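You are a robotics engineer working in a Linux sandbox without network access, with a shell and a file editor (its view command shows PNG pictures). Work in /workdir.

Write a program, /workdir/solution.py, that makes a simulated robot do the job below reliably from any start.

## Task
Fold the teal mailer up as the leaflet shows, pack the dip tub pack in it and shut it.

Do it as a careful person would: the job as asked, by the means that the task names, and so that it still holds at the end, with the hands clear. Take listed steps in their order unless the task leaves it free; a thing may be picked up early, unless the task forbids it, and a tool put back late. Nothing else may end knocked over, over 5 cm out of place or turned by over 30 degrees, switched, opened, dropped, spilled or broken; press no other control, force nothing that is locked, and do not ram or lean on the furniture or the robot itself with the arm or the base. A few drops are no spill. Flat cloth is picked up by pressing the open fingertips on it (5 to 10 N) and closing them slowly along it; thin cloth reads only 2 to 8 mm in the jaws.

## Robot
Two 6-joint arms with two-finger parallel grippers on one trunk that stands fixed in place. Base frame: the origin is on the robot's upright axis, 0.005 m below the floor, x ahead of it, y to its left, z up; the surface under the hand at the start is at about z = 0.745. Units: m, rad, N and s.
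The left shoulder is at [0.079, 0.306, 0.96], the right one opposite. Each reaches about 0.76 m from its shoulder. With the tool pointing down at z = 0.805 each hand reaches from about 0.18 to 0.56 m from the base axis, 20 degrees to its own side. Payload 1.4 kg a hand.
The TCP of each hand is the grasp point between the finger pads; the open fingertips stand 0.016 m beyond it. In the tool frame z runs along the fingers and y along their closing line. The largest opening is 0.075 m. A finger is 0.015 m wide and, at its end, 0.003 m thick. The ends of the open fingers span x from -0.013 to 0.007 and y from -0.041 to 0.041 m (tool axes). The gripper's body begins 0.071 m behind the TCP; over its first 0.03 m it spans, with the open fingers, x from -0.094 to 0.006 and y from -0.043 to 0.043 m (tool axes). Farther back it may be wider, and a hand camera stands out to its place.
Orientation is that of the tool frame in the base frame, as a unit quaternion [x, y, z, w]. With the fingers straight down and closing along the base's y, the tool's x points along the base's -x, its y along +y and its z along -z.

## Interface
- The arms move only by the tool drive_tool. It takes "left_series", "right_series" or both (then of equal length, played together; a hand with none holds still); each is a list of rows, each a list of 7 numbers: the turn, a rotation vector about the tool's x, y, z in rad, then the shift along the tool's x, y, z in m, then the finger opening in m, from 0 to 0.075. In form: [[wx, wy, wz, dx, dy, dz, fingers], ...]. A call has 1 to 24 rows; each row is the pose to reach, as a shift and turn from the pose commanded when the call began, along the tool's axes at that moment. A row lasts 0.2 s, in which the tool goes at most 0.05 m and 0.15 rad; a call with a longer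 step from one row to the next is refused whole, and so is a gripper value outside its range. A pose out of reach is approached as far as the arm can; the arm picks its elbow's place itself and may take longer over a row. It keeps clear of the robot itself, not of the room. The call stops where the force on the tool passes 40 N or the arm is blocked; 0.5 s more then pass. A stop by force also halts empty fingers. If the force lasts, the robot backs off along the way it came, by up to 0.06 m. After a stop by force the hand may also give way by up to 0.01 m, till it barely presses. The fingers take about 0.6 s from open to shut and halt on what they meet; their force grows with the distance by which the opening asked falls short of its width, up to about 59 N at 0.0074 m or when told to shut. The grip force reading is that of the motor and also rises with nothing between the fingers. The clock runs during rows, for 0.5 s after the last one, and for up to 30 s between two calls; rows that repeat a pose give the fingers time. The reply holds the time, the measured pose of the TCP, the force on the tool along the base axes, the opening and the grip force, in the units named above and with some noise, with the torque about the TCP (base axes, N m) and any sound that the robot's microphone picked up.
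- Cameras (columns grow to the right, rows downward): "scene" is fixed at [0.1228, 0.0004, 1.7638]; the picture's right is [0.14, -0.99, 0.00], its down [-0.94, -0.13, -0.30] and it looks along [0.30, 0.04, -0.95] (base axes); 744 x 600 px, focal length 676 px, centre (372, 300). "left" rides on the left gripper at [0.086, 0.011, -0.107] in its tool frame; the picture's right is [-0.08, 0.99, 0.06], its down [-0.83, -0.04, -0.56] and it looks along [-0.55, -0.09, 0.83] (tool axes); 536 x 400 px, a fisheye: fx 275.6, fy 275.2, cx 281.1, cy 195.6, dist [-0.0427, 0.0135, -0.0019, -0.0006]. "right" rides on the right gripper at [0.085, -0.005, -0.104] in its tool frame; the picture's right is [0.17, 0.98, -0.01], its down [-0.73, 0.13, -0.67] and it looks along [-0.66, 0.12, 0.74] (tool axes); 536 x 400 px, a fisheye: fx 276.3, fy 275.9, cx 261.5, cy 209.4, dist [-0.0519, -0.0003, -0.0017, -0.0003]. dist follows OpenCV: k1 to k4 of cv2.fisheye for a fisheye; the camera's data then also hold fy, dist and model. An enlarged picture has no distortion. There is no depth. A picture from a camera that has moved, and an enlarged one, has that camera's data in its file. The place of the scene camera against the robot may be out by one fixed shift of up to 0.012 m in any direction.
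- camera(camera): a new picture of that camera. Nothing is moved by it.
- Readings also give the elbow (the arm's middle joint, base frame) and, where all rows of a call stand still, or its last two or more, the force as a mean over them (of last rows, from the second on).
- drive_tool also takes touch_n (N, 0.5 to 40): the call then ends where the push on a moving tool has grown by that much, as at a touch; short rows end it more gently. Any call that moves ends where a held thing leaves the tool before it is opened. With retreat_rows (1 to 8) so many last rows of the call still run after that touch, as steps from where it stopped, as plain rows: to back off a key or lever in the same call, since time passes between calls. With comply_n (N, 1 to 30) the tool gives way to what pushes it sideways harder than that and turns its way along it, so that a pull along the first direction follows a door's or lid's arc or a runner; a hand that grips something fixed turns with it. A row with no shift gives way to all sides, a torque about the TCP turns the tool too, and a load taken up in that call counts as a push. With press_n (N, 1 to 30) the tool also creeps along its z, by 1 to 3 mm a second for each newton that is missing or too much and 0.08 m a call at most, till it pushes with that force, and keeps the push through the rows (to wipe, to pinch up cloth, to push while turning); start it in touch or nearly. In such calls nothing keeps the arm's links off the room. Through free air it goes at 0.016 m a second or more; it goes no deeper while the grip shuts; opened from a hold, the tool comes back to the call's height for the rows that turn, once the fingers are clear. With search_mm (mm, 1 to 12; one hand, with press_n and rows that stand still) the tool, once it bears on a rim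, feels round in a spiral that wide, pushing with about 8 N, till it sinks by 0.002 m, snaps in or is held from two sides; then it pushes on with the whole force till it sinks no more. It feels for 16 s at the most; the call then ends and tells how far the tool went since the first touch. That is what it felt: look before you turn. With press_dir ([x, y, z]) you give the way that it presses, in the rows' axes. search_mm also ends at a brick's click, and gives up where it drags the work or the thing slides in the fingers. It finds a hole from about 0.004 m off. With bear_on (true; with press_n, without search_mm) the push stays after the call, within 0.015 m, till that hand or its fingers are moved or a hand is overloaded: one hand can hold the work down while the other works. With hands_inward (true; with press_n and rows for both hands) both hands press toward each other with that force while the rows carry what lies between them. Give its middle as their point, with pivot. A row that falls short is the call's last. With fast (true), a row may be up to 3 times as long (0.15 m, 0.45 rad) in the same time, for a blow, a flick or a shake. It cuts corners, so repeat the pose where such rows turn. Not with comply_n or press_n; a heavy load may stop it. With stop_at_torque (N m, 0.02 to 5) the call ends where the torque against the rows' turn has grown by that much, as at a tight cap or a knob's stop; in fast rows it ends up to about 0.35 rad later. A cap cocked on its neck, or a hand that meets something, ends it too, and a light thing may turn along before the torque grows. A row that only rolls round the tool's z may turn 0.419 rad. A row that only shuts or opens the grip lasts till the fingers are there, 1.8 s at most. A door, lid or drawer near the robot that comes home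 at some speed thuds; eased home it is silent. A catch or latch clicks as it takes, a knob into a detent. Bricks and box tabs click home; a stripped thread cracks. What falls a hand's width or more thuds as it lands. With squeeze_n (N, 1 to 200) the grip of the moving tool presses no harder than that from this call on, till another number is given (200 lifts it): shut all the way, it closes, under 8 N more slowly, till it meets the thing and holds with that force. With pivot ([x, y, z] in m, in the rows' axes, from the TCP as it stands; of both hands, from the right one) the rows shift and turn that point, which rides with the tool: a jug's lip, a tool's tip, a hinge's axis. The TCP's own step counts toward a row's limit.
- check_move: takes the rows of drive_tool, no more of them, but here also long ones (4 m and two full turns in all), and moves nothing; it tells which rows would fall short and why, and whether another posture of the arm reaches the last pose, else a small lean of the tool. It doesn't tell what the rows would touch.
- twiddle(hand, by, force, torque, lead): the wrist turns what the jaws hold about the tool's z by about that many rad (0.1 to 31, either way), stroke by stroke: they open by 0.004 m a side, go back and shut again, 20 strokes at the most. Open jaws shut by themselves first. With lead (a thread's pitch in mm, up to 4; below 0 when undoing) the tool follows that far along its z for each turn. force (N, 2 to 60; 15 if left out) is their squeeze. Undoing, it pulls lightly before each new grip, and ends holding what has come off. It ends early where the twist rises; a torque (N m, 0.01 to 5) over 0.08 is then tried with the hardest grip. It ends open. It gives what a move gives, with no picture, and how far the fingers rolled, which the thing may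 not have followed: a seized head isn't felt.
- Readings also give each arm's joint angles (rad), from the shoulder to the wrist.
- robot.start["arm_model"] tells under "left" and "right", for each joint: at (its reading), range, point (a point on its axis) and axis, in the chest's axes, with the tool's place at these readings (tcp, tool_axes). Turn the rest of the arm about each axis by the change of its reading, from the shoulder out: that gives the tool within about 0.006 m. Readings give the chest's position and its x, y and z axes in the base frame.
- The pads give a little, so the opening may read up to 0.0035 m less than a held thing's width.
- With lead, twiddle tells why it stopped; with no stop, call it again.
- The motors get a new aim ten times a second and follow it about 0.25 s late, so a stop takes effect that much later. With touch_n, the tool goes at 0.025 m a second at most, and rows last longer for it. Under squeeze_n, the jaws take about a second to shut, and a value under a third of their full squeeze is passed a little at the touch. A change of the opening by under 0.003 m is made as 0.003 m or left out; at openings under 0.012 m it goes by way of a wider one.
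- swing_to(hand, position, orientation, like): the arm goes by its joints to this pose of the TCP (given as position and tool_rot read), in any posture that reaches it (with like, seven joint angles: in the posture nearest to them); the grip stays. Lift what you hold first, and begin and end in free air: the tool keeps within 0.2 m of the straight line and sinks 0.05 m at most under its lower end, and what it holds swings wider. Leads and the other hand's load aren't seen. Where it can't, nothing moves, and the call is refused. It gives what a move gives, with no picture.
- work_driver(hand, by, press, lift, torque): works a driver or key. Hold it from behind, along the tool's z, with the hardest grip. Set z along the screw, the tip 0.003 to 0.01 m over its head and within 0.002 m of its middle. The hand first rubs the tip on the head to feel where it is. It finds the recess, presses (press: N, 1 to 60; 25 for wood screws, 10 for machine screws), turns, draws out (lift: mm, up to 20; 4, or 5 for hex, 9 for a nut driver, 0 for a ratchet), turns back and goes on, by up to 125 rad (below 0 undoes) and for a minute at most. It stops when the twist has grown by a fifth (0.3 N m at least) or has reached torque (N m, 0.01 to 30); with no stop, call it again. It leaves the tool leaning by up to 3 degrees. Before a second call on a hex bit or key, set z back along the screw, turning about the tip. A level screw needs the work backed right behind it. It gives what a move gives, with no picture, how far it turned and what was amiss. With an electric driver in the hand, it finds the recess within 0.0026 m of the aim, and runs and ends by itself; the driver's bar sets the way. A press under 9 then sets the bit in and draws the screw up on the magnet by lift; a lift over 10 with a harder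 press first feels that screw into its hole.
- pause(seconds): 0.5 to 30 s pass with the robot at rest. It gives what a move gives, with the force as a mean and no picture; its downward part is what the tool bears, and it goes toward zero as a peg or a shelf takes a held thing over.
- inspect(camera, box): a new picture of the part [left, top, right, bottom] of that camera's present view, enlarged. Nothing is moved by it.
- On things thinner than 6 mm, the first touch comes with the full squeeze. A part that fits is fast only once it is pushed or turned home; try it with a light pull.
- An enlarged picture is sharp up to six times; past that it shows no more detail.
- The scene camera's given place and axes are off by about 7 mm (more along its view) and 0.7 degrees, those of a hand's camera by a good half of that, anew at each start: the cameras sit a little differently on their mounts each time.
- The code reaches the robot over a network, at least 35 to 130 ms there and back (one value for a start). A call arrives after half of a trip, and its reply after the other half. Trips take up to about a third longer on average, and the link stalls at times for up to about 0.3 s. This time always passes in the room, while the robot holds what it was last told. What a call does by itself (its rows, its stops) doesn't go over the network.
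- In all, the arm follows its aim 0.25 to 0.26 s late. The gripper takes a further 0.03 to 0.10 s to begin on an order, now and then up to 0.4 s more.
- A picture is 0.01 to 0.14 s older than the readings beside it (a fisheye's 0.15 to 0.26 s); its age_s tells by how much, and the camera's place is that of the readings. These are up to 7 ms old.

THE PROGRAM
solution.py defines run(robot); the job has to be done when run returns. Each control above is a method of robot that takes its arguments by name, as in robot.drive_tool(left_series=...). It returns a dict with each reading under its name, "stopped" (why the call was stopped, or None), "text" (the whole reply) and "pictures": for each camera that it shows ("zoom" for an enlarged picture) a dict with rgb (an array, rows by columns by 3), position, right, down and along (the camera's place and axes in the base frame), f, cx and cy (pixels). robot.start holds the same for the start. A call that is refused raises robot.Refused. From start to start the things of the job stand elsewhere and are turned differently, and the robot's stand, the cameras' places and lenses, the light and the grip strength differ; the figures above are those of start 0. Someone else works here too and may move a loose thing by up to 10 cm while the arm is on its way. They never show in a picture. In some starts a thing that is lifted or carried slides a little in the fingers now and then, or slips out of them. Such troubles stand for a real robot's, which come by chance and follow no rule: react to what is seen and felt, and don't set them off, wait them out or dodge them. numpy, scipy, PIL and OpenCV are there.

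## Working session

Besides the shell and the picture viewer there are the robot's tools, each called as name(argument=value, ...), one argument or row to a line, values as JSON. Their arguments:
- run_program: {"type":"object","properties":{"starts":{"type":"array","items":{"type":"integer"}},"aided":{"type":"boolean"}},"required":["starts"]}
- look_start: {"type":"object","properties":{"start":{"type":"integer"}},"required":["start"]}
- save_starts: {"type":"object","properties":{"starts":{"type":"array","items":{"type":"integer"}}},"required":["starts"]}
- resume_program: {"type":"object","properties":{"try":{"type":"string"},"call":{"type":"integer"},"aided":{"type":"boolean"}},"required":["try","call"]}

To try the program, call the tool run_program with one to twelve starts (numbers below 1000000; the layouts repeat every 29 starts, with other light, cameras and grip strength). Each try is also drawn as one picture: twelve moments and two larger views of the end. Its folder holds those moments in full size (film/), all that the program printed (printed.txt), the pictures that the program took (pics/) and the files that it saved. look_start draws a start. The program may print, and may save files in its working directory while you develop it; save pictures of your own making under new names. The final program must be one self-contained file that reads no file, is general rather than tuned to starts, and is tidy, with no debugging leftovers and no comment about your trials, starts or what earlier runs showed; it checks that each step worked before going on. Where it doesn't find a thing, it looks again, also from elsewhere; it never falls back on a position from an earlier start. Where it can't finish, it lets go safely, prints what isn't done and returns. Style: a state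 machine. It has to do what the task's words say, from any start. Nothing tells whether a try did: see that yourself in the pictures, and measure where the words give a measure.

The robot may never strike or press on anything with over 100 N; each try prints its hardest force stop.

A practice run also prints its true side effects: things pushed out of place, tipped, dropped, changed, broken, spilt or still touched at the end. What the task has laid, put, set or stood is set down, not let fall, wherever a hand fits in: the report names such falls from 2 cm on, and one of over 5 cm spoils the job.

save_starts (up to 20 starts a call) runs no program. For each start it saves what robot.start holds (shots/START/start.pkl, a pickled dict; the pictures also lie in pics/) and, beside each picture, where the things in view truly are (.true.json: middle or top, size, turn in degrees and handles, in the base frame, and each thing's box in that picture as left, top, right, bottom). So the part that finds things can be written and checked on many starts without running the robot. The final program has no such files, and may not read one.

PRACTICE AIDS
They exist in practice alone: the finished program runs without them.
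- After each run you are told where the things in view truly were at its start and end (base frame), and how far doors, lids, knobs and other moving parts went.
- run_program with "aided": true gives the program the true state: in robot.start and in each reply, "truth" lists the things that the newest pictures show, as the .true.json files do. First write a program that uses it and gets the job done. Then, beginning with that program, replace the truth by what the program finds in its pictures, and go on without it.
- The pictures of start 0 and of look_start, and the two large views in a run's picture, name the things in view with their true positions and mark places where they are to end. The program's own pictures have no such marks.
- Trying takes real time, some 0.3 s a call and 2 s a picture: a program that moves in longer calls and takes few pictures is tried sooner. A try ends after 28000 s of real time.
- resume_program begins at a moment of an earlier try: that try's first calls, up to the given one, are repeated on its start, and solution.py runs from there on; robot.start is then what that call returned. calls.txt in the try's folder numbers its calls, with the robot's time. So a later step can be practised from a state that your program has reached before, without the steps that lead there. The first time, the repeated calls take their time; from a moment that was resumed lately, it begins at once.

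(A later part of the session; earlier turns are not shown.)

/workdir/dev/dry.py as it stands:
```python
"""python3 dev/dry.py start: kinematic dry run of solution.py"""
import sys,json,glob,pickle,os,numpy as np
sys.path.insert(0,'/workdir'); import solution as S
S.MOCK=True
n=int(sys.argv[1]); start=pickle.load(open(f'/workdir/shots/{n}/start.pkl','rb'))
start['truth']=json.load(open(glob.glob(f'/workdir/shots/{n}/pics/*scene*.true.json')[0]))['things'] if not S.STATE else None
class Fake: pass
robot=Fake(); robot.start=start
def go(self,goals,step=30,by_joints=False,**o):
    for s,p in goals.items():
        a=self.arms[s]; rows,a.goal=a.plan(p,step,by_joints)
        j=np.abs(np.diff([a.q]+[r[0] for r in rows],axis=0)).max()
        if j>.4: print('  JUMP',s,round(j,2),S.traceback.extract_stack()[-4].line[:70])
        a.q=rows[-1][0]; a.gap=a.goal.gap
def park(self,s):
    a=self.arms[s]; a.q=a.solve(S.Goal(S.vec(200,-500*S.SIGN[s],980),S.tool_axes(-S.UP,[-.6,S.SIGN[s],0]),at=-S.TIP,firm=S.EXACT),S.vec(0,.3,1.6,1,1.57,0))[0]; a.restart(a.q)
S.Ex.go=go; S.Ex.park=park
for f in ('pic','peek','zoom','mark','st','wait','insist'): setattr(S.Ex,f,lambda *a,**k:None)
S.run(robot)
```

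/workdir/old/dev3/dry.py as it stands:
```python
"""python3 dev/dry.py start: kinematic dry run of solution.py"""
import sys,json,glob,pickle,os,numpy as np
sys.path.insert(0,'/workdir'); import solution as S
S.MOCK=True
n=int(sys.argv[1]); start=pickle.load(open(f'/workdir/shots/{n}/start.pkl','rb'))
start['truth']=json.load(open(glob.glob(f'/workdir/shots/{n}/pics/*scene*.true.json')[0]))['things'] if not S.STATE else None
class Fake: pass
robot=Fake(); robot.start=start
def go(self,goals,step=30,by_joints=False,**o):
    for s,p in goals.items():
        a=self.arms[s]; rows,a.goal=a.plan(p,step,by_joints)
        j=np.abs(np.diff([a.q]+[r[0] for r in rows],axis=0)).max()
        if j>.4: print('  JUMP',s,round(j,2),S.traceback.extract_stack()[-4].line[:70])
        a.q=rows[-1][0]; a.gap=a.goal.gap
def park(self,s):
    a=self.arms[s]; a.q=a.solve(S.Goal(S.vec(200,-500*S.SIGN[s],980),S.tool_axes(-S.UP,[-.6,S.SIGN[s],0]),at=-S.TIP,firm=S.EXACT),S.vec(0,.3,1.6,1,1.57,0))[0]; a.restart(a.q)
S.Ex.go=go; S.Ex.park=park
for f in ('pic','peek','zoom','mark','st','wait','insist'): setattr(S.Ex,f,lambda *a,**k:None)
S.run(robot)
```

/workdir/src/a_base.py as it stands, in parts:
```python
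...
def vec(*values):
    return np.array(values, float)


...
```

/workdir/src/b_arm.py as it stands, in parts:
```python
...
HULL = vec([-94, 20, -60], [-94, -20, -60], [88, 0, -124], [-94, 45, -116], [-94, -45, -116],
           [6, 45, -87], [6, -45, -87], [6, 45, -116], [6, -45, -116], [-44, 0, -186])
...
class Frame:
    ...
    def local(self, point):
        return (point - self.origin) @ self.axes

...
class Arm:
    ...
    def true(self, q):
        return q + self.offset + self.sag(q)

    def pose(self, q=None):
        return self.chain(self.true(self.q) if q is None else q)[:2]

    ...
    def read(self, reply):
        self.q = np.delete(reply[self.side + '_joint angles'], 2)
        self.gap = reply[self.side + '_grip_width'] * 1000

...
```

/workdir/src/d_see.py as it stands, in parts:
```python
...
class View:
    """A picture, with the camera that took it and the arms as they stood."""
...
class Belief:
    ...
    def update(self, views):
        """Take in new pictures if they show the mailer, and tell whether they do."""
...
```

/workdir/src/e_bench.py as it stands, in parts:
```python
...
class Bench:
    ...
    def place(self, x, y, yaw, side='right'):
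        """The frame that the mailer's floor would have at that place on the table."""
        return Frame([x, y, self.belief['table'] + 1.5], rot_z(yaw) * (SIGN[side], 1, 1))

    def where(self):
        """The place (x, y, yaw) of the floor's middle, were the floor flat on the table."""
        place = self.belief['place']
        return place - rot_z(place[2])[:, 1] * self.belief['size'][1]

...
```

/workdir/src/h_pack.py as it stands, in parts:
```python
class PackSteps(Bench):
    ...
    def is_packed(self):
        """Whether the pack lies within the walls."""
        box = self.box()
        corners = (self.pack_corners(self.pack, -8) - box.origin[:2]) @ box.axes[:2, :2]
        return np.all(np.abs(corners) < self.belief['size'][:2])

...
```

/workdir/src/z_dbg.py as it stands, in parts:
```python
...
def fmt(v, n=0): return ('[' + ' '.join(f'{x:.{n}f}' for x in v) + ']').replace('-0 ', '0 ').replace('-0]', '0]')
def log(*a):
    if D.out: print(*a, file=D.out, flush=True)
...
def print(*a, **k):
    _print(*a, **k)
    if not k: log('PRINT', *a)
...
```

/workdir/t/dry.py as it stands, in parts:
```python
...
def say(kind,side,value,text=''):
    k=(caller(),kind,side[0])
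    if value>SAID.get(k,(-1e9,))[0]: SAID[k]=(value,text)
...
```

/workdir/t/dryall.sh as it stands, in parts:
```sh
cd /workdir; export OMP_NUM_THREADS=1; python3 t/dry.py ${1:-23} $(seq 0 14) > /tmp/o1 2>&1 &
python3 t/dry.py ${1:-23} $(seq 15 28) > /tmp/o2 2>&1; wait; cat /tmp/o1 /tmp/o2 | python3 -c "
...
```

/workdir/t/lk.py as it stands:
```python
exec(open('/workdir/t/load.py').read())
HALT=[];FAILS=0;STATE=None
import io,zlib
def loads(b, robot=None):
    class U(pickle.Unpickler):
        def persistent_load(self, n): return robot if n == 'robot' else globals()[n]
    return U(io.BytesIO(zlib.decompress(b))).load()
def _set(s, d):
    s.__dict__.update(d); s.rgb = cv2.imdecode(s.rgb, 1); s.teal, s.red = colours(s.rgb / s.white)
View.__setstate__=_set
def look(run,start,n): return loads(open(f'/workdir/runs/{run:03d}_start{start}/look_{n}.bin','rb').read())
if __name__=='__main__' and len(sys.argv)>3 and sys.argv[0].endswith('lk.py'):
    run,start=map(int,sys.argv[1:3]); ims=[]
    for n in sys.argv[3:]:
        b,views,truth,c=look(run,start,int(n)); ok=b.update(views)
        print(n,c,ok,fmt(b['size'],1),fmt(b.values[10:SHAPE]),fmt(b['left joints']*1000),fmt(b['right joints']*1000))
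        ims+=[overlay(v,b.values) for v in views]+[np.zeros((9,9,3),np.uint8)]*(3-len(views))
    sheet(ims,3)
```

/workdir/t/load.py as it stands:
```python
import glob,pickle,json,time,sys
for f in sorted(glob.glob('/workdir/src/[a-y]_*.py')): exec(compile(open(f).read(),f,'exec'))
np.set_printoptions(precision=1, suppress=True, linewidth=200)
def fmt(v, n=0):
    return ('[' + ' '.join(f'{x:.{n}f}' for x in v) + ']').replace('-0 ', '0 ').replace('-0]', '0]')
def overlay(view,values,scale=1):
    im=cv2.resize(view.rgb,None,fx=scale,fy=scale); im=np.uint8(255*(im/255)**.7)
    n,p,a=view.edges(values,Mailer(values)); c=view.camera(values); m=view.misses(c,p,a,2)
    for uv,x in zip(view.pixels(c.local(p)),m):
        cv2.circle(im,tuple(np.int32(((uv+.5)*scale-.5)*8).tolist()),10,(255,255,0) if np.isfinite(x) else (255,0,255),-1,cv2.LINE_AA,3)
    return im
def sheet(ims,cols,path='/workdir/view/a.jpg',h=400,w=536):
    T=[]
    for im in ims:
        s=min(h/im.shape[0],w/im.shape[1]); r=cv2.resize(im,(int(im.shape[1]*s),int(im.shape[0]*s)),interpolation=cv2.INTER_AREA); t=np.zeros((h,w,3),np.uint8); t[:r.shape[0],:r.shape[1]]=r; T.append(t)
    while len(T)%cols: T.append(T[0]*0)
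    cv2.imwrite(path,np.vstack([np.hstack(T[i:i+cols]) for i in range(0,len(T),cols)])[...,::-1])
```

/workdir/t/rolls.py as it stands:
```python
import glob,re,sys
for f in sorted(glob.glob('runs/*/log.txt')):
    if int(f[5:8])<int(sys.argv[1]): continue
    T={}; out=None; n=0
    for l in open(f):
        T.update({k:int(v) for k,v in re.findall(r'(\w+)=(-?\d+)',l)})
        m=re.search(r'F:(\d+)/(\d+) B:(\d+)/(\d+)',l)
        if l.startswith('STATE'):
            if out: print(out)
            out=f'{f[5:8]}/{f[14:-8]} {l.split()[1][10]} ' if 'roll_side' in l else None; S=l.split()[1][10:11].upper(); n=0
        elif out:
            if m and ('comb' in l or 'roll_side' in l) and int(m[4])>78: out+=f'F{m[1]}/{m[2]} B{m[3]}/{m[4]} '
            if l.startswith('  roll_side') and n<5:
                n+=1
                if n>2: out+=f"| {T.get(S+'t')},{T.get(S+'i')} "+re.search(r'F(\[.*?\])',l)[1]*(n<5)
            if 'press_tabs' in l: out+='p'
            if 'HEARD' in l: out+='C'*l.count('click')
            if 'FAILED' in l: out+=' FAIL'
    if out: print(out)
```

```bash
cd /workdir && grep -h -A0 -E "comb_ears:[0-9]+ .*B=(8[4-9]|9)" runs/08[2-7]_*/log.txt | cut -c1-110; grep -E "LOOK.* comb_ears" runs/087_start4/log.txt | cut -c1-60; cat > t/w2.py <<'E'
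exec(open('/workdir/t/lk.py').read())
ims=[]
for run,st,n in ((87,3,32),(87,3,33)):
    b,views,truth,c=look(run,st,n); b.update(views); print(b['size'],b['front'],b['back'],truth['back wall']['now'],[ (k,truth[k]['now']) for k in truth if 'ear' in k])
    ims+=[overlay(v,b.values) for v in views]
sheet(ims,3)
E
python3 t/w2.py
```

```text
  comb_ears:1203 l[98 3 58] e[3 2 -2] F[-1 0 -4] B=84 Lbe=77 Lw=-3 
--
  comb_ears:1203 l[98 1 53] e[1 0 -2] F[1 -1 -3] B=90 Lbe=96 Ro=14 
--
  comb_ears:1215 l[89 3 51] e[2 2 -2] F[-1 -1 -4] B=87 
--
  comb_ears:1215 l[93 3 59] e[1 2 -2] F[0 -1 -3] B=88 Lbe=96 Lw=-7 
--
  comb_ears:1215 l[96 2 53] e[2 1 -2] F[-1 0 -3] B=89 
--
  comb_ears:1242 l[95 2 58] e[3 1 -2] F[-2 0 -4] B=90 Lw=-5 
--
  comb_ears:1242 l[88 3 54] e[1 2 -3] F[-1 0 -4] B=88 
--
  comb_ears:1242 l[97 2 52] e[2 1 -3] F[-1 0 -3] B=90 
--
  comb_ears:1242 l[94 2 59] e[2 1 -2] F[-1 -1 -4] B=89 
--
  comb_ears:1261 l[95 3 59] e[2 2 -2] F[-1 -1 -4] B=90 Lw=-4 
--
  comb_ears:1261 l[88 3 55] e[1 2 -2] F[0 -1 -3] B=88 
--
  comb_ears:1261 l[93 2 59] e[1 1 -2] F[0 -1 -4] B=92 lid=-2 Lw=-5 
--
  comb_ears:1261 r[94 3 60] e[2 2 -1] F[-1 -1 -3] B=88 Rw=-7 
--
  comb_ears:1261 r[93 3 59] e[1 2 -2] F[0 -1 -4] B=89 Rw=-9 
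--
  comb_ears:1261 l[93 2 50] e[1 1 -2] F[0 -1 -3] B=90 Lbe=101 
--
  comb_ears:1261 l[86 3 49] e[2 2 -3] F[0 -1 -3] B=89 Lbe=99 
  LOOK29 comb_ears:1258 ok 498/532 [445 0 -91] d[1 4 0] dyaw
  LOOK30 comb_ears:1265 ok 351/381 [444 0 -91] d[1 4 0] dyaw
[100.1  56.6  64.5] 88.73099816035123 90.25676610749794 91.9 [('left front ear', 95.4), ('left back ear', 99.4), ('right front ear', 97.9), ('right back ear', 92.8)]
[100.1  56.6  64.5] 84.79786639641124 90.68923071585975 91.9 [('left front ear', 95.8), ('left back ear', 99.6), ('right front ear', 97.9), ('right back ear', 92.8)]
```

View /workdir/view/a.jpg

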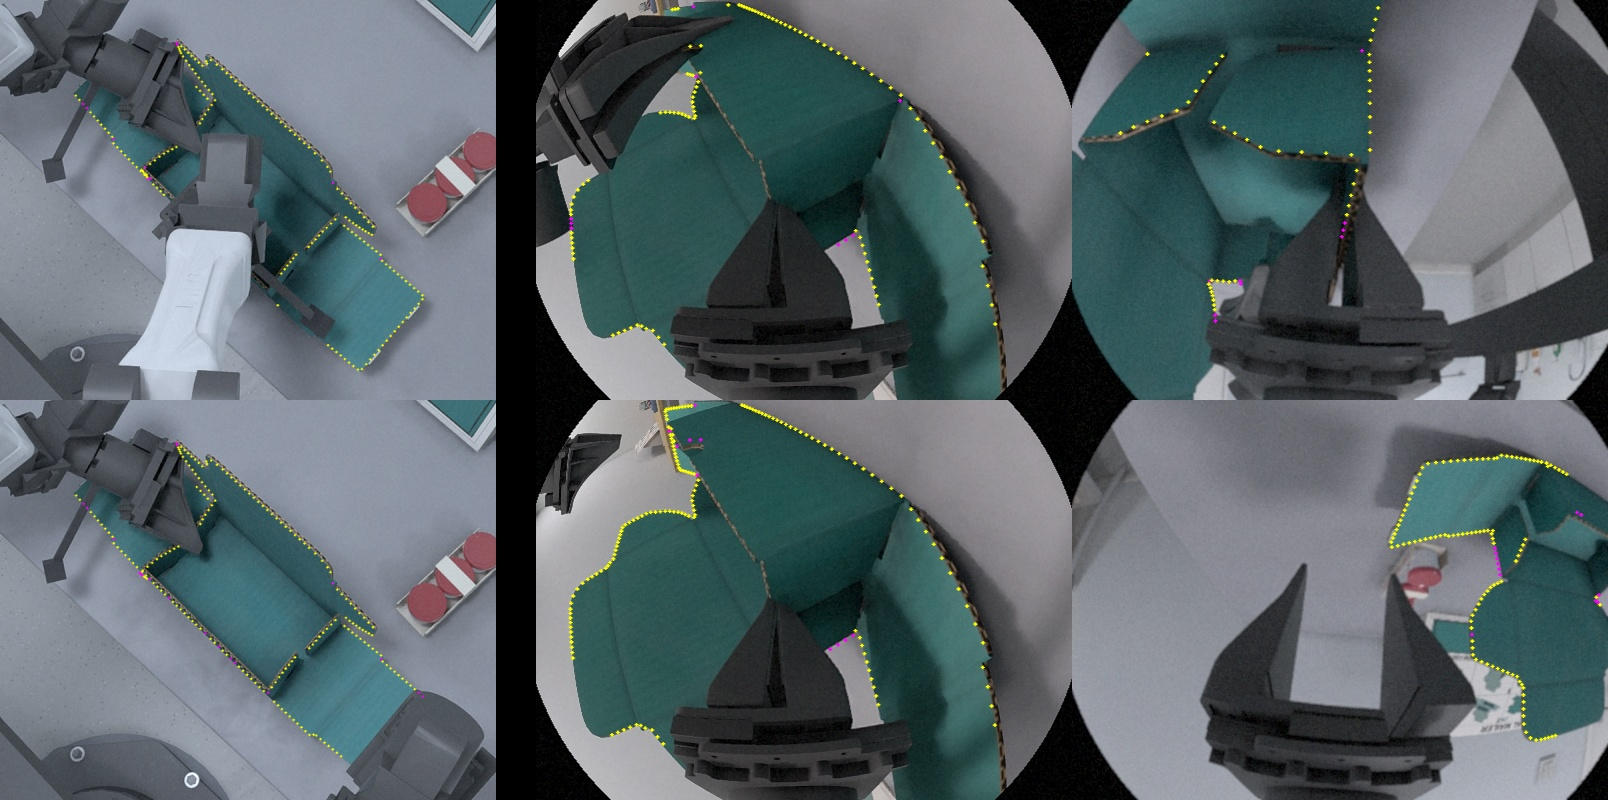

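```bash
cd /workdir; sed -n '/STATE find_pack/,$p' runs/087_start21/log.txt | grep -v -E "turn_for|stand_by" | cut -c1-130 | head -60; echo; head -14 runs/087_start22/log.txt | cut -c1-170
```

```text
STATE find_pack call 450 t=615 real=1134
  let_go:923 l[89 -49 64] e[-2 3 3] F[0 1 -2] g43.2 
  let_go:923 r[89 -40 74] e[0 1 1] F[0 -1 1] g43.6 m[439 1 739 -90 0] 
  look_around:935 l[448 -134 221] e[-1 -1 1] F[0 0 -1] g43.2 r[446 -163 225] e[-2 -1 1] F[0 0 0] g43.6 
  LOOK36 look_around:937 ok 172/197 [493 -1 -91] d[-5 -1 -2] dyaw-1 F:89/90 B:89/89  0s
  PACK scene [563 -116 8] [569 -111 757 4 0]
STATE put_pack_in call 463 t=632 real=1162
  take_pack:1384 r[114 131 101] e[1 0 0] F[0 0 -1] g73.6 
  PACK right [561 -122 171] [569 -111 757 4 0]
  take_pack:1390 r[122 130 55] e[2 1 1] F[0 0 0] g73.6 
  PACK right False [569 -111 757 4 0]
PRINT put_pack_in: the pack is not where it was
FAILED put_pack_in
STATE take_stock call 470 t=647 real=1173
  let_go:923 r[118 109 136] e[0 2 0] F[0 0 0] g73.6 
  look_around:935 l[446 -136 221] e[-1 0 1] F[0 0 0] g43.2 r[449 -166 224] e[-1 -2 0] F[0 0 0] g73.6 
  LOOK37 look_around:937 BAD 33/213 [372 0 73] d[5 -3 -2] dyaw177 F:89/90 B:89/90  1s
  LOOK38 look_around:937 BAD 6/154 [384 -108 -23] d[-40 -95 58] dyaw81 lift[0 89 0] F:89/90 B:89/90  1s
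  LOOK39 look_around:937 ok 126/157 [480 -30 -104] d[-1 -2 -3] dyaw-0 F:89/90 B:90/90  0s
  PACK scene [562 -113 4] [569 -111 757 4 0]
STATE put_pack_in call 480 t=656 real=1188
  take_pack:1384 r[60 159 102] e[0 0 1] F[0 1 -2] g73.6 
  PACK right [563 -109 4] [569 -111 757 4 0]
  take_pack:1390 r[59 156 61] e[3 -3 7] F[-1 1 -4] g73.6 
  PACK right [566 -111 4] [569 -111 757 4 0]
  take_pack:1390 r[58 154 57] e[0 -7 41] F[-3 6 -15] g73.6 Rw=-1 
PRINT put_pack_in: the fingers stand on the pack
FAILED put_pack_in
STATE take_stock call 489 t=674 real=1201
  let_go:923 r[67 133 139] e[1 0 1] F[0 0 1] g73.6 
  look_around:935 l[419 -229 222] e[-1 1 1] F[0 0 0] g43.2 r[458 -49 225] e[-1 -1 0] F[0 0 0] g73.6 
  LOOK40 look_around:937 ok 119/149 [475 -37 -107] d[-1 -3 -3] dyaw-0 F:89/90 B:90/90 Rw:4/0  0s
  LOOK41 look_around:937 BAD 6/168 [316 -28 -81] d[-103 -11 57] dyaw26 lift[0 90 0] F:89/90 B:90/90  1s
  LOOK42 look_around:937 ok 131/153 [471 -36 -107] d[-5 -2 -3] dyaw-0 F:89/90 B:90/90  0s
  PACK scene [562 -113 4] [569 -111 757 4 0]
STATE put_pack_in call 499 t=684 real=1216
  take_pack:1384 r[47 171 100] e[1 2 -1] F[0 0 0] g73.6 
  PACK right [564 -110 4] [569 -111 757 4 0]
  take_pack:1390 r[45 168 49] e[3 -2 -5] F[0 0 3] g73.6 m[386 20 739 -117 0] Rw=1 
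  PACK right [567 -110 3] [569 -111 757 4 0]
  take_pack:1390 r[42 173 17] e[0 1 1] F[0 0 -2] g73.6 
  pinch:910 r[41 171 13] e[-1 -1 -3] F[1 0 2] g41.6 
  put_pack_in:1428 r[214 -14 30] e[0 1 -1] F[0 0 1] g41.6 
  LOOK43 put_pack_in:1429 BAD 3/188 [471 -36 -107] d[28 -39 -3] dyaw10 F:89/90 B:90/91  6s
PRINT put_pack_in: the mailer does not look as expected
FAILED put_pack_in
PRINT HALT failed put_pack_in

STATE take_stock call 0 t=0 real=0
  look_around:935 l[564 -316 216] e[-1 0 1] F[0 0 0] g75.1 r[446 -63 215] e[-1 0 0] F[0 0 1] g75.1 m[342 318 740 -140 0] 
  LOOK1 look_around:937 ok 239/268 [373 261 -140] d[-4 -14 -2] dyaw-0  0s
  PACK scene [324 17 100] [330 29 759 -80 0]
STATE survey call 6 t=8 real=7
  survey:1006 l[25 -40 170] e[2 1 0] F[0 0 -1] g75.1 r[231 265 169] e[-1 -1 -1] F[0 0 1] g75.1 
  survey:1006 l[52 35 141] e[0 0 1] F[0 0 0] g75.1 r[152 282 141] e[-1 1 1] F[0 0 -1] g75.1 
  survey:1006 l[13 -11 89] e[0 0 -1] F[0 0 0] g75.1 r[206 250 89] e[0 0 -1] F[0 0 0] g75.1 
  survey:1006 l[-27 21 120] e[0 0 0] F[0 0 1] g75.1 r[182 206 116] e[1 1 -4] F[3 0 3] g75.1 
  survey:1006 l[-29 7 110] e[-1 0 0] F[0 0 0] g75.1 r[196 207 110] e[1 0 0] F[0 0 1] g75.1 
  LOOK2 calibrate:840 ok 326/336 [377 271 -140] d[0 -5 3] dyaw-0  0s
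  LOOK3 calibrate:840 ok 383/398 [377 273 -140] d[0 -3 1] dyaw-0  0s
  LOOK4 calibrate:840 ok 286/323 [377 272 -140] d[0 -3 2] dyaw-0  0s
  LOOK5 calibrate:840 ok 190/197 [378 272 -140] d[0 -3 0] dyaw-0  0s
```

```bash
cd /workdir && sed -n '15,24p' runs/087_start22/log.txt | cut -c1-170; grep -E "PACK|STATE (park|find)" runs/087_start21/log.txt | head -12; grep -n "check_move" runs/087_start22/calls.txt | sed -n '7,8p' | cut -c1-400; python3 t/lk.py 87 21 36 39 42
```

```text
  LOOK6 calibrate:840 ok 325/333 [377 271 -140] d[0 -4 0] dyaw-0  0s
   CHECK left h(row 22: joint 4 at its end (1 is at the shoulder); short by 0.019 m and 4.311 r
   CHECK left h(row 22: joint 4 at its end (1 is at the shoulder); short by 0.02 m and 4.555 ra
   CHECK left h(row 22: joint 4 at its end (1 is at the shoulder); short by 0.019 m and 4.555 r
   CHECK left h(row 22: joint 4 at its end (1 is at the shoulder); short by 0.021 m and 4.66 ra
  look_around:935 l[-42 14 109] e[-1 0 0] F[0 0 0] g75.1 r[208 214 107] e[1 0 0] F[0 0 1] g75.1 
PRINT survey: the robot is in its own way
FAILED survey
STATE take_stock call 39 t=55 real=48
  look_around:935 l[-83 -394 219] e[-1 -1 1] F[1 0 -2] g75.1 r[535 546 219] e[-1 2 0] F[0 0 1] g75.1 
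  PACK scene [443 -143 175] [448 -139 757 -4 0]
  PACK scene [444 -140 176] [448 -139 757 -4 0]
STATE park_pack call 40 t=64 real=53
  PACK right [442 -139 175] [448 -139 757 -4 0]
  PACK right [444 -138 175] [448 -139 757 -4 0]
  PACK scene [611 -220 14] [616 -219 757 15 0]
  PACK scene [612 -220 14] [616 -219 757 15 0]
STATE find_pack call 450 t=615 real=1134
  PACK scene [563 -116 8] [569 -111 757 4 0]
  PACK right [561 -122 171] [569 -111 757 4 0]
  PACK right False [569 -111 757 4 0]
  PACK scene [562 -113 4] [569 -111 757 4 0]
36:36 57.4 s check_move
37:37 57.6 s check_move
36 look_around:937 True [94.8 59.5 61.2] [89 89 -1 1 90 90 90 80 100 0 90 90 90 80 100 -2] [3 5 14 80 2 -9] [4 10 -2 -49 12 -20]
39 look_around:937 True [94.8 59.5 61.2] [89 90 4 -1 90 90 90 80 100 4 90 90 90 80 100 3] [2 5 14 80 2 -9] [4 10 -2 -49 12 -20]
42 look_around:937 True [94.8 59.5 61.2] [89 90 3 0 90 90 90 80 100 2 90 90 90 80 100 1] [2 5 14 80 2 -9] [4 10 -2 -49 12 -20]
```

View /workdir/view/a.jpg

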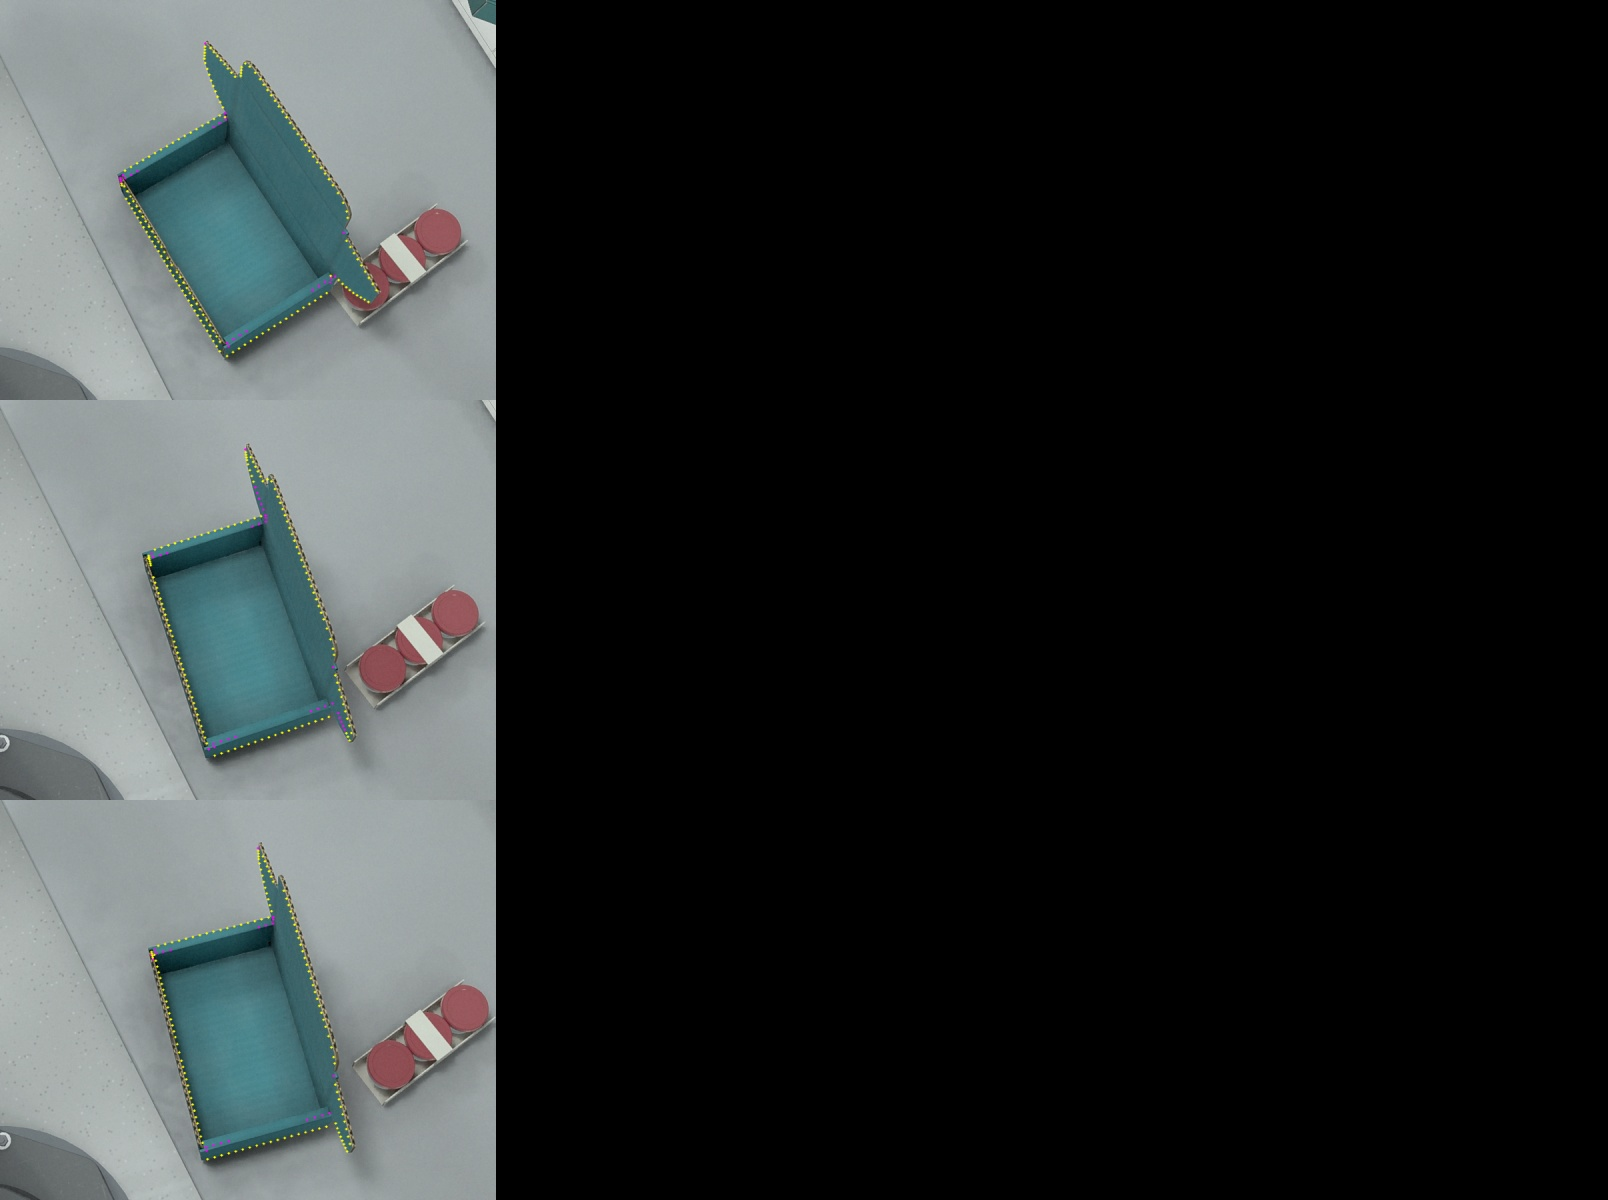

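```bash
cd /workdir && cat > t/pk.py <<'E'
exec(open('/workdir/t/lk.py').read())
import os
View.__setstate__=lambda s,d:None
for d in sorted(glob.glob('runs/*/log.txt')):
    run,st=int(d[5:8]),int(d[14:-8])
    if run<int(sys.argv[1]): continue
    last=None; out=f'{run}/{st}'
    for n in range(1,200):
        if not os.path.exists(f'runs/{run:03d}_start{st}/look_{n}.bin'): continue
        try: b,v,T,c=look(run,st,n)
        except Exception as e: continue
        t=T.get('dip tub pack')
        if not t: continue
        p=vec(*np.array(t['centre'][:2])*1000,t['yaw'])
        if last is None or np.abs(p-last).max()>4: out+=f" {c.split(':')[0]}{n}{fmt(p)}"; last=p
    print(out)
E
python3 t/pk.py 81
```

```text
81/1 take_stock1[604 -197 151] look_around8[552 -212 -180]
81/11 take_stock1[363 -185 174] look_around8[571 -213 -165]
81/24 take_stock1[388 -281 33] look_around8[601 -217 14]
82/1 take_stock1[604 -197 151] look_around8[551 -213 180]
82/11 take_stock1[363 -185 174] look_around8[573 -212 -165]
82/21 take_stock1[448 -139 -4]
82/24 take_stock1[388 -281 33] look_around8[600 -218 14] put_pack_in35[419 -216 87]
83/1 take_stock1[604 -197 151] look_around8[546 -212 -179] put_pack_in33[374 -213 -92] look_around34[399 1 -92] fold_flap37[405 1 -93]
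83/11 take_stock1[363 -185 174] look_around8[570 -216 -166]
83/21 take_stock1[448 -139 -4] look_around8[593 -238 13] align31[595 -244 13]
83/22 take_stock1[330 29 -80]
83/24 take_stock1[388 -281 33] look_around8[602 -218 15] put_pack_in40[374 -205 80] look_around41[427 15 80]
84/1 hold_front41[405 4 -94] fold_wing42[382 5 -91] shut_lid45[399 7 -90]
85/11 look_around1[363 -185 174] look_around8[571 -213 -165] fold_ear19[560 -191 -171]
85/21 look_around1[448 -139 -4] look_around8[592 -237 13] fold_ear19[582 -191 11] put_pack_in35[411 -230 87] look_around36[444 -3 82]
85/22 look_around1[330 29 -80]
85/24 look_around1[388 -281 33] look_around8[599 -220 14] fold_ear19[593 -190 9] put_pack_in35[422 -224 89] look_around36[450 11 87] fold_flap38[439 7 86] shut_lid47[454 4 84]
85/3 look_around1[674 -263 -84] look_around8[609 -208 15] fold_ear25[610 -174 15] put_pack_in41[410 -209 88] look_around42[428 6 90] fold_wing47[435 1 90] fold_wing50[427 5 90] shut_lid53[440 -1 86] look_around55[451 -84 97]
85/6 look_around1[323 -253 135] look_around8[509 -260 -91]
87/11 look_around1[363 -185 174] look_around8[571 -213 -180] fold_ear19[563 -161 174] fold_ear21[583 -139 157] put_pack_in37[373 -217 -93] look_around38[391 0 -101] fold_flap40[388 -4 -89] fold_wing43[394 -5 -90] support50[396 -11 -90]
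87/21 look_around1[448 -139 -4] look_around8[616 -219 15] fold_ear19[581 -163 12] fold_ear21[564 -107 2] look_around36[569 -111 4] put_pack_in43[344 -223 73]
87/22 look_around1[330 29 -80]
87/3 look_around1[674 -263 -84] look_around8[617 -211 -1] fold_ear21[609 -158 -6]
87/4 look_around1[367 -157 137] look_around8[558 -221 180] fold_ear19[551 -167 173] put_pack_in35[373 -229 -91] look_around36[400 -2 -94] fold_flap38[386 0 -94] support48[385 258 -93] look_around55[200 522 57]
87/6 look_around1[323 -253 135] look_around8[511 -254 -90] fold_ear21[502 -195 -93] put_pack_in37[367 -212 -92] look_around38[395 7 -97] fold_flap40[381 6 -97] fold_wing49[388 32 -97] support52[307 -242 -96] look_around59[289 -412 140]
```

```bash
cd /workdir; cat > t/lay.py <<'E'
import glob,json,numpy as np,cv2
im=np.full((900,1300,3),255,np.uint8); names={}
P=lambda x,y:(int(650-y),int(1000-x))
for x in range(100,1001,100): cv2.line(im,P(x,650),P(x,-650),(220,)*3); cv2.putText(im,str(x),P(x,640),0,.5,(0,0,0))
for y in range(-600,601,100): cv2.line(im,P(100,y),P(1000,y),(220,)*3); cv2.putText(im,str(y),P(110,y),0,.5,(0,0,0))
for n in list(range(29))+[32,37,56,61,66,85]:
    T={t['name']:t for f in sorted(glob.glob(f'shots/{n}/pics/*.true.json')) for t in json.load(open(f))['things']}
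    for k,t in T.items():
        if 'centre' not in t or 'size' not in t or k.startswith('teal mailer'): continue
        names[k]=names.get(k,0)+1
        c=np.array(t['centre'])*1000; s=np.array(t['size'])*1000
        pts=cv2.boxPoints(((c[0],c[1]),(s[0],s[1]),t['yaw'])); col=(0,0,255) if 'pack' in k else (0,160,0) if 'leaflet' in k else (255,0,0)
        cv2.polylines(im,[np.int32([P(*p) for p in pts])],True,col); cv2.putText(im,str(n),P(*c[:2]),0,.45,col)
print(names); cv2.imwrite('view/a.jpg',im)
E
python3 t/lay.py
```

```text
{'dip tub pack': 35}
```

View /workdir/view/a.jpg

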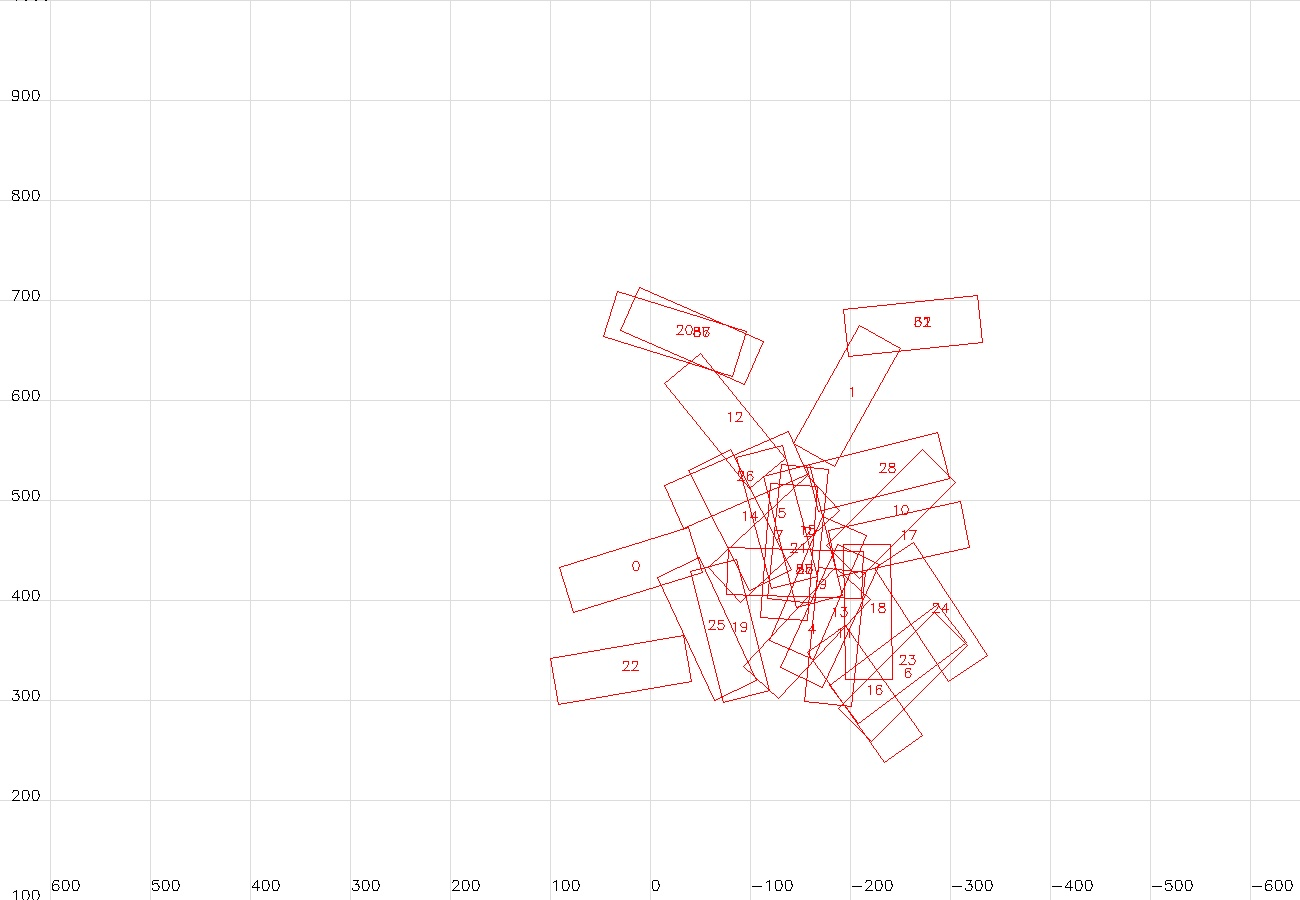

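```bash
cd /workdir && cat > t/lay2.py <<'E'
import pickle,numpy as np,cv2
T=[]
for n in range(29):
    p=pickle.load(open(f'shots/{n}/start.pkl','rb'))['pictures']['scene']
    x,y=np.mgrid[900:200:-3.2,100:-650:-3.2]; P=np.stack([x,y,x*0+742],-1)-np.array(p['position'])*1000
    z=P@p['along']; im=cv2.remap(p['rgb'],np.float32(P@p['right']/z*p['f']+p['cx']),np.float32(P@p['down']/z*p['f']+p['cy']),1)
    Q=lambda x,y:(int((100-y)/3.2),int((900-x)/3.2))
    cv2.rectangle(im,Q(480,-260),Q(640,-340),(255,255,0)); cv2.putText(im,str(n),(3,16),0,.6,(255,255,0),2); T.append(im)
T.append(T[0]*0); cv2.imwrite('view/a.jpg',np.vstack([np.hstack(T[i:i+6]) for i in range(0,30,6)])[...,::-1])
E
python3 t/lay2.py
```

```text
(no output)
```

View /workdir/view/a.jpg

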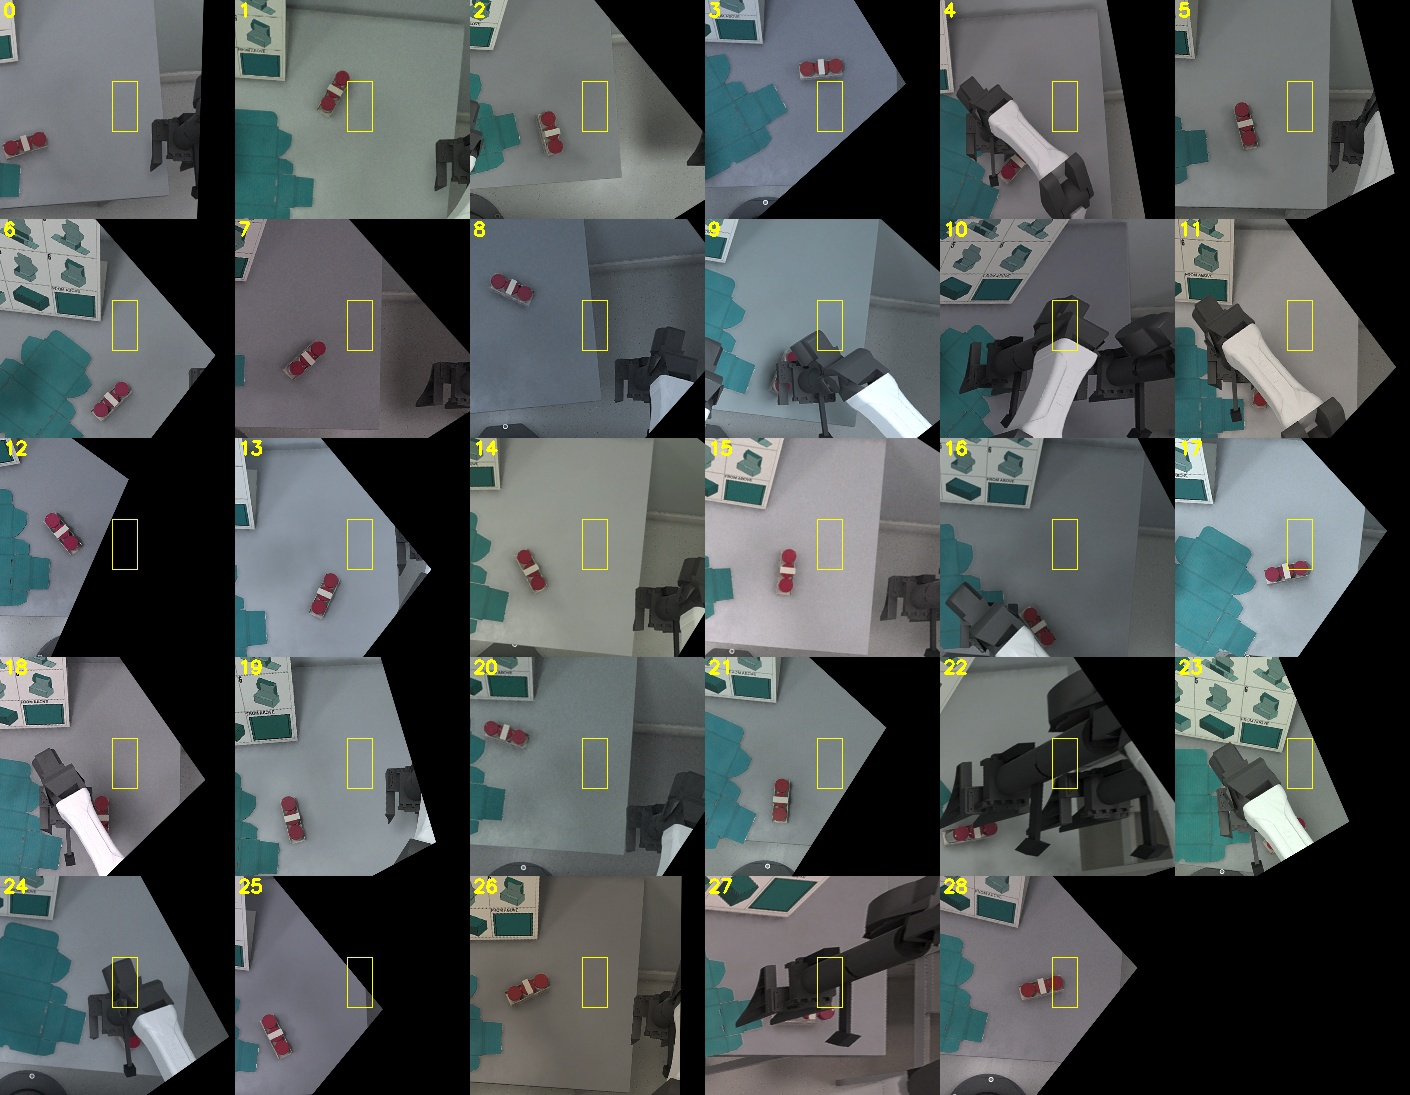

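```bash
cd /workdir && grep -E "STATE fold_(front|ear_right)|STATE raise_strip_right|LOOK(17|18|19|20|21) " runs/087_start21/log.txt | cut -c1-60; python3 - <<'E'
s=open('t/dry.py').read()
s=s.replace("        if HIT:\n","""        if 'right' in paths and not any(f.name in ('take_pack','put_pack_in','park_pack') for f in traceback.extract_stack()) and not(J.surveyed and J.pack is not None and J.locked=={'left','right'} and J.is_packed()):
            tip,Rr=self.arms['right'].pose(self.arms['right'].true(v.postures['right'][0])); g=self.arms['right'].gap/2
            P=np.array([vec(0,k*(g+3),0)*(1-t)+t*vec(x,k*(g+18),-60) for t in np.linspace(0,1,7) for k in (1,-1) for x in (6,-44,-94)]+list(HULL)+[(88,k*20,-124) for k in (1,-1)]+[(108,0,-124)])
            P=np.abs(J.place(*W.pack).local(tip+P@Rr.T))-(68,24,38); d=np.where(P.max(1)>0,np.linalg.norm(np.maximum(P,0),axis=1),P.max(1)).min()
            if d<15: say('PACK','right',-d)
        if HIT:
""")
open('t/dry.py','w').write(s)
E
cat t/dryall.sh; nproc; sh t/dryall.sh
```

```text
STATE fold_front call 160 t=247 real=309
STATE fold_ear_right_front call 180 t=279 real=353
  LOOK17 fold_ear:1219 ok 448/462 [480 5 -90] d[-5 -1 -1] dy
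STATE fold_ear_right_back call 201 t=308 real=409
  LOOK18 fold_ear:1208 ok 487/503 [480 6 -90] d[-5 0 -1] dya
  LOOK19 fold_ear:1219 ok 460/472 [474 13 -89] d[-6 -1 -1] d
STATE fold_ear_right_back call 227 t=342 real=498
  LOOK20 fold_ear:1208 ok 482/497 [474 13 -89] d[-6 -1 -1] d
  LOOK21 fold_ear:1219 ok 484/500 [474 13 -89] d[-6 -1 -1] d
STATE raise_strip_right call 250 t=374 real=576
cd /workdir; export OMP_NUM_THREADS=1; python3 t/dry.py ${1:-23} $(seq 0 14) > /tmp/o1 2>&1 &
python3 t/dry.py ${1:-23} $(seq 15 28) > /tmp/o2 2>&1; wait; cat /tmp/o1 /tmp/o2 | python3 -c "
import sys,re,collections
D=collections.defaultdict(list)
for l in sys.stdin:
    if l[0].isdigit():
        h=l.split()[0]
        if ')' in l: print(l,end='')
    elif (m:=re.match(r' +(\S+:\d+ .* [lrb]) (-?\d+)',l)): D[m[1]].append(h+':'+m[2])
    else: print(l[:100],end='')
for k in sorted(D): print(k,*D[k][:7],'..%d'%len(D[k]) if len(D[k])>7 else '')"
2
align:46 dev r 22:30 
align:48 dev r 22:31 
align:49 dev r 22:29 
align:49 jump r 22:55 
fold_ear:25 LEAFLET l 4:-8 22:-1 
fold_ear:25 LEAFLET r 6:-9 
fold_ear:25 PACK r 0:3 1:1 2:4 3:3 4:3 5:3 6:1 ..29
fold_ear:26 LEAFLET l 4:-8 22:-2 
fold_ear:26 LEAFLET r 6:-9 
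fold_ear:26 PACK r 0:-8 1:-9 2:-8 3:-8 4:-8 5:-12 6:-9 ..29
park_pack:67 jump r 3:81 
take_pack:47 dev r 8:31 20:38 
```

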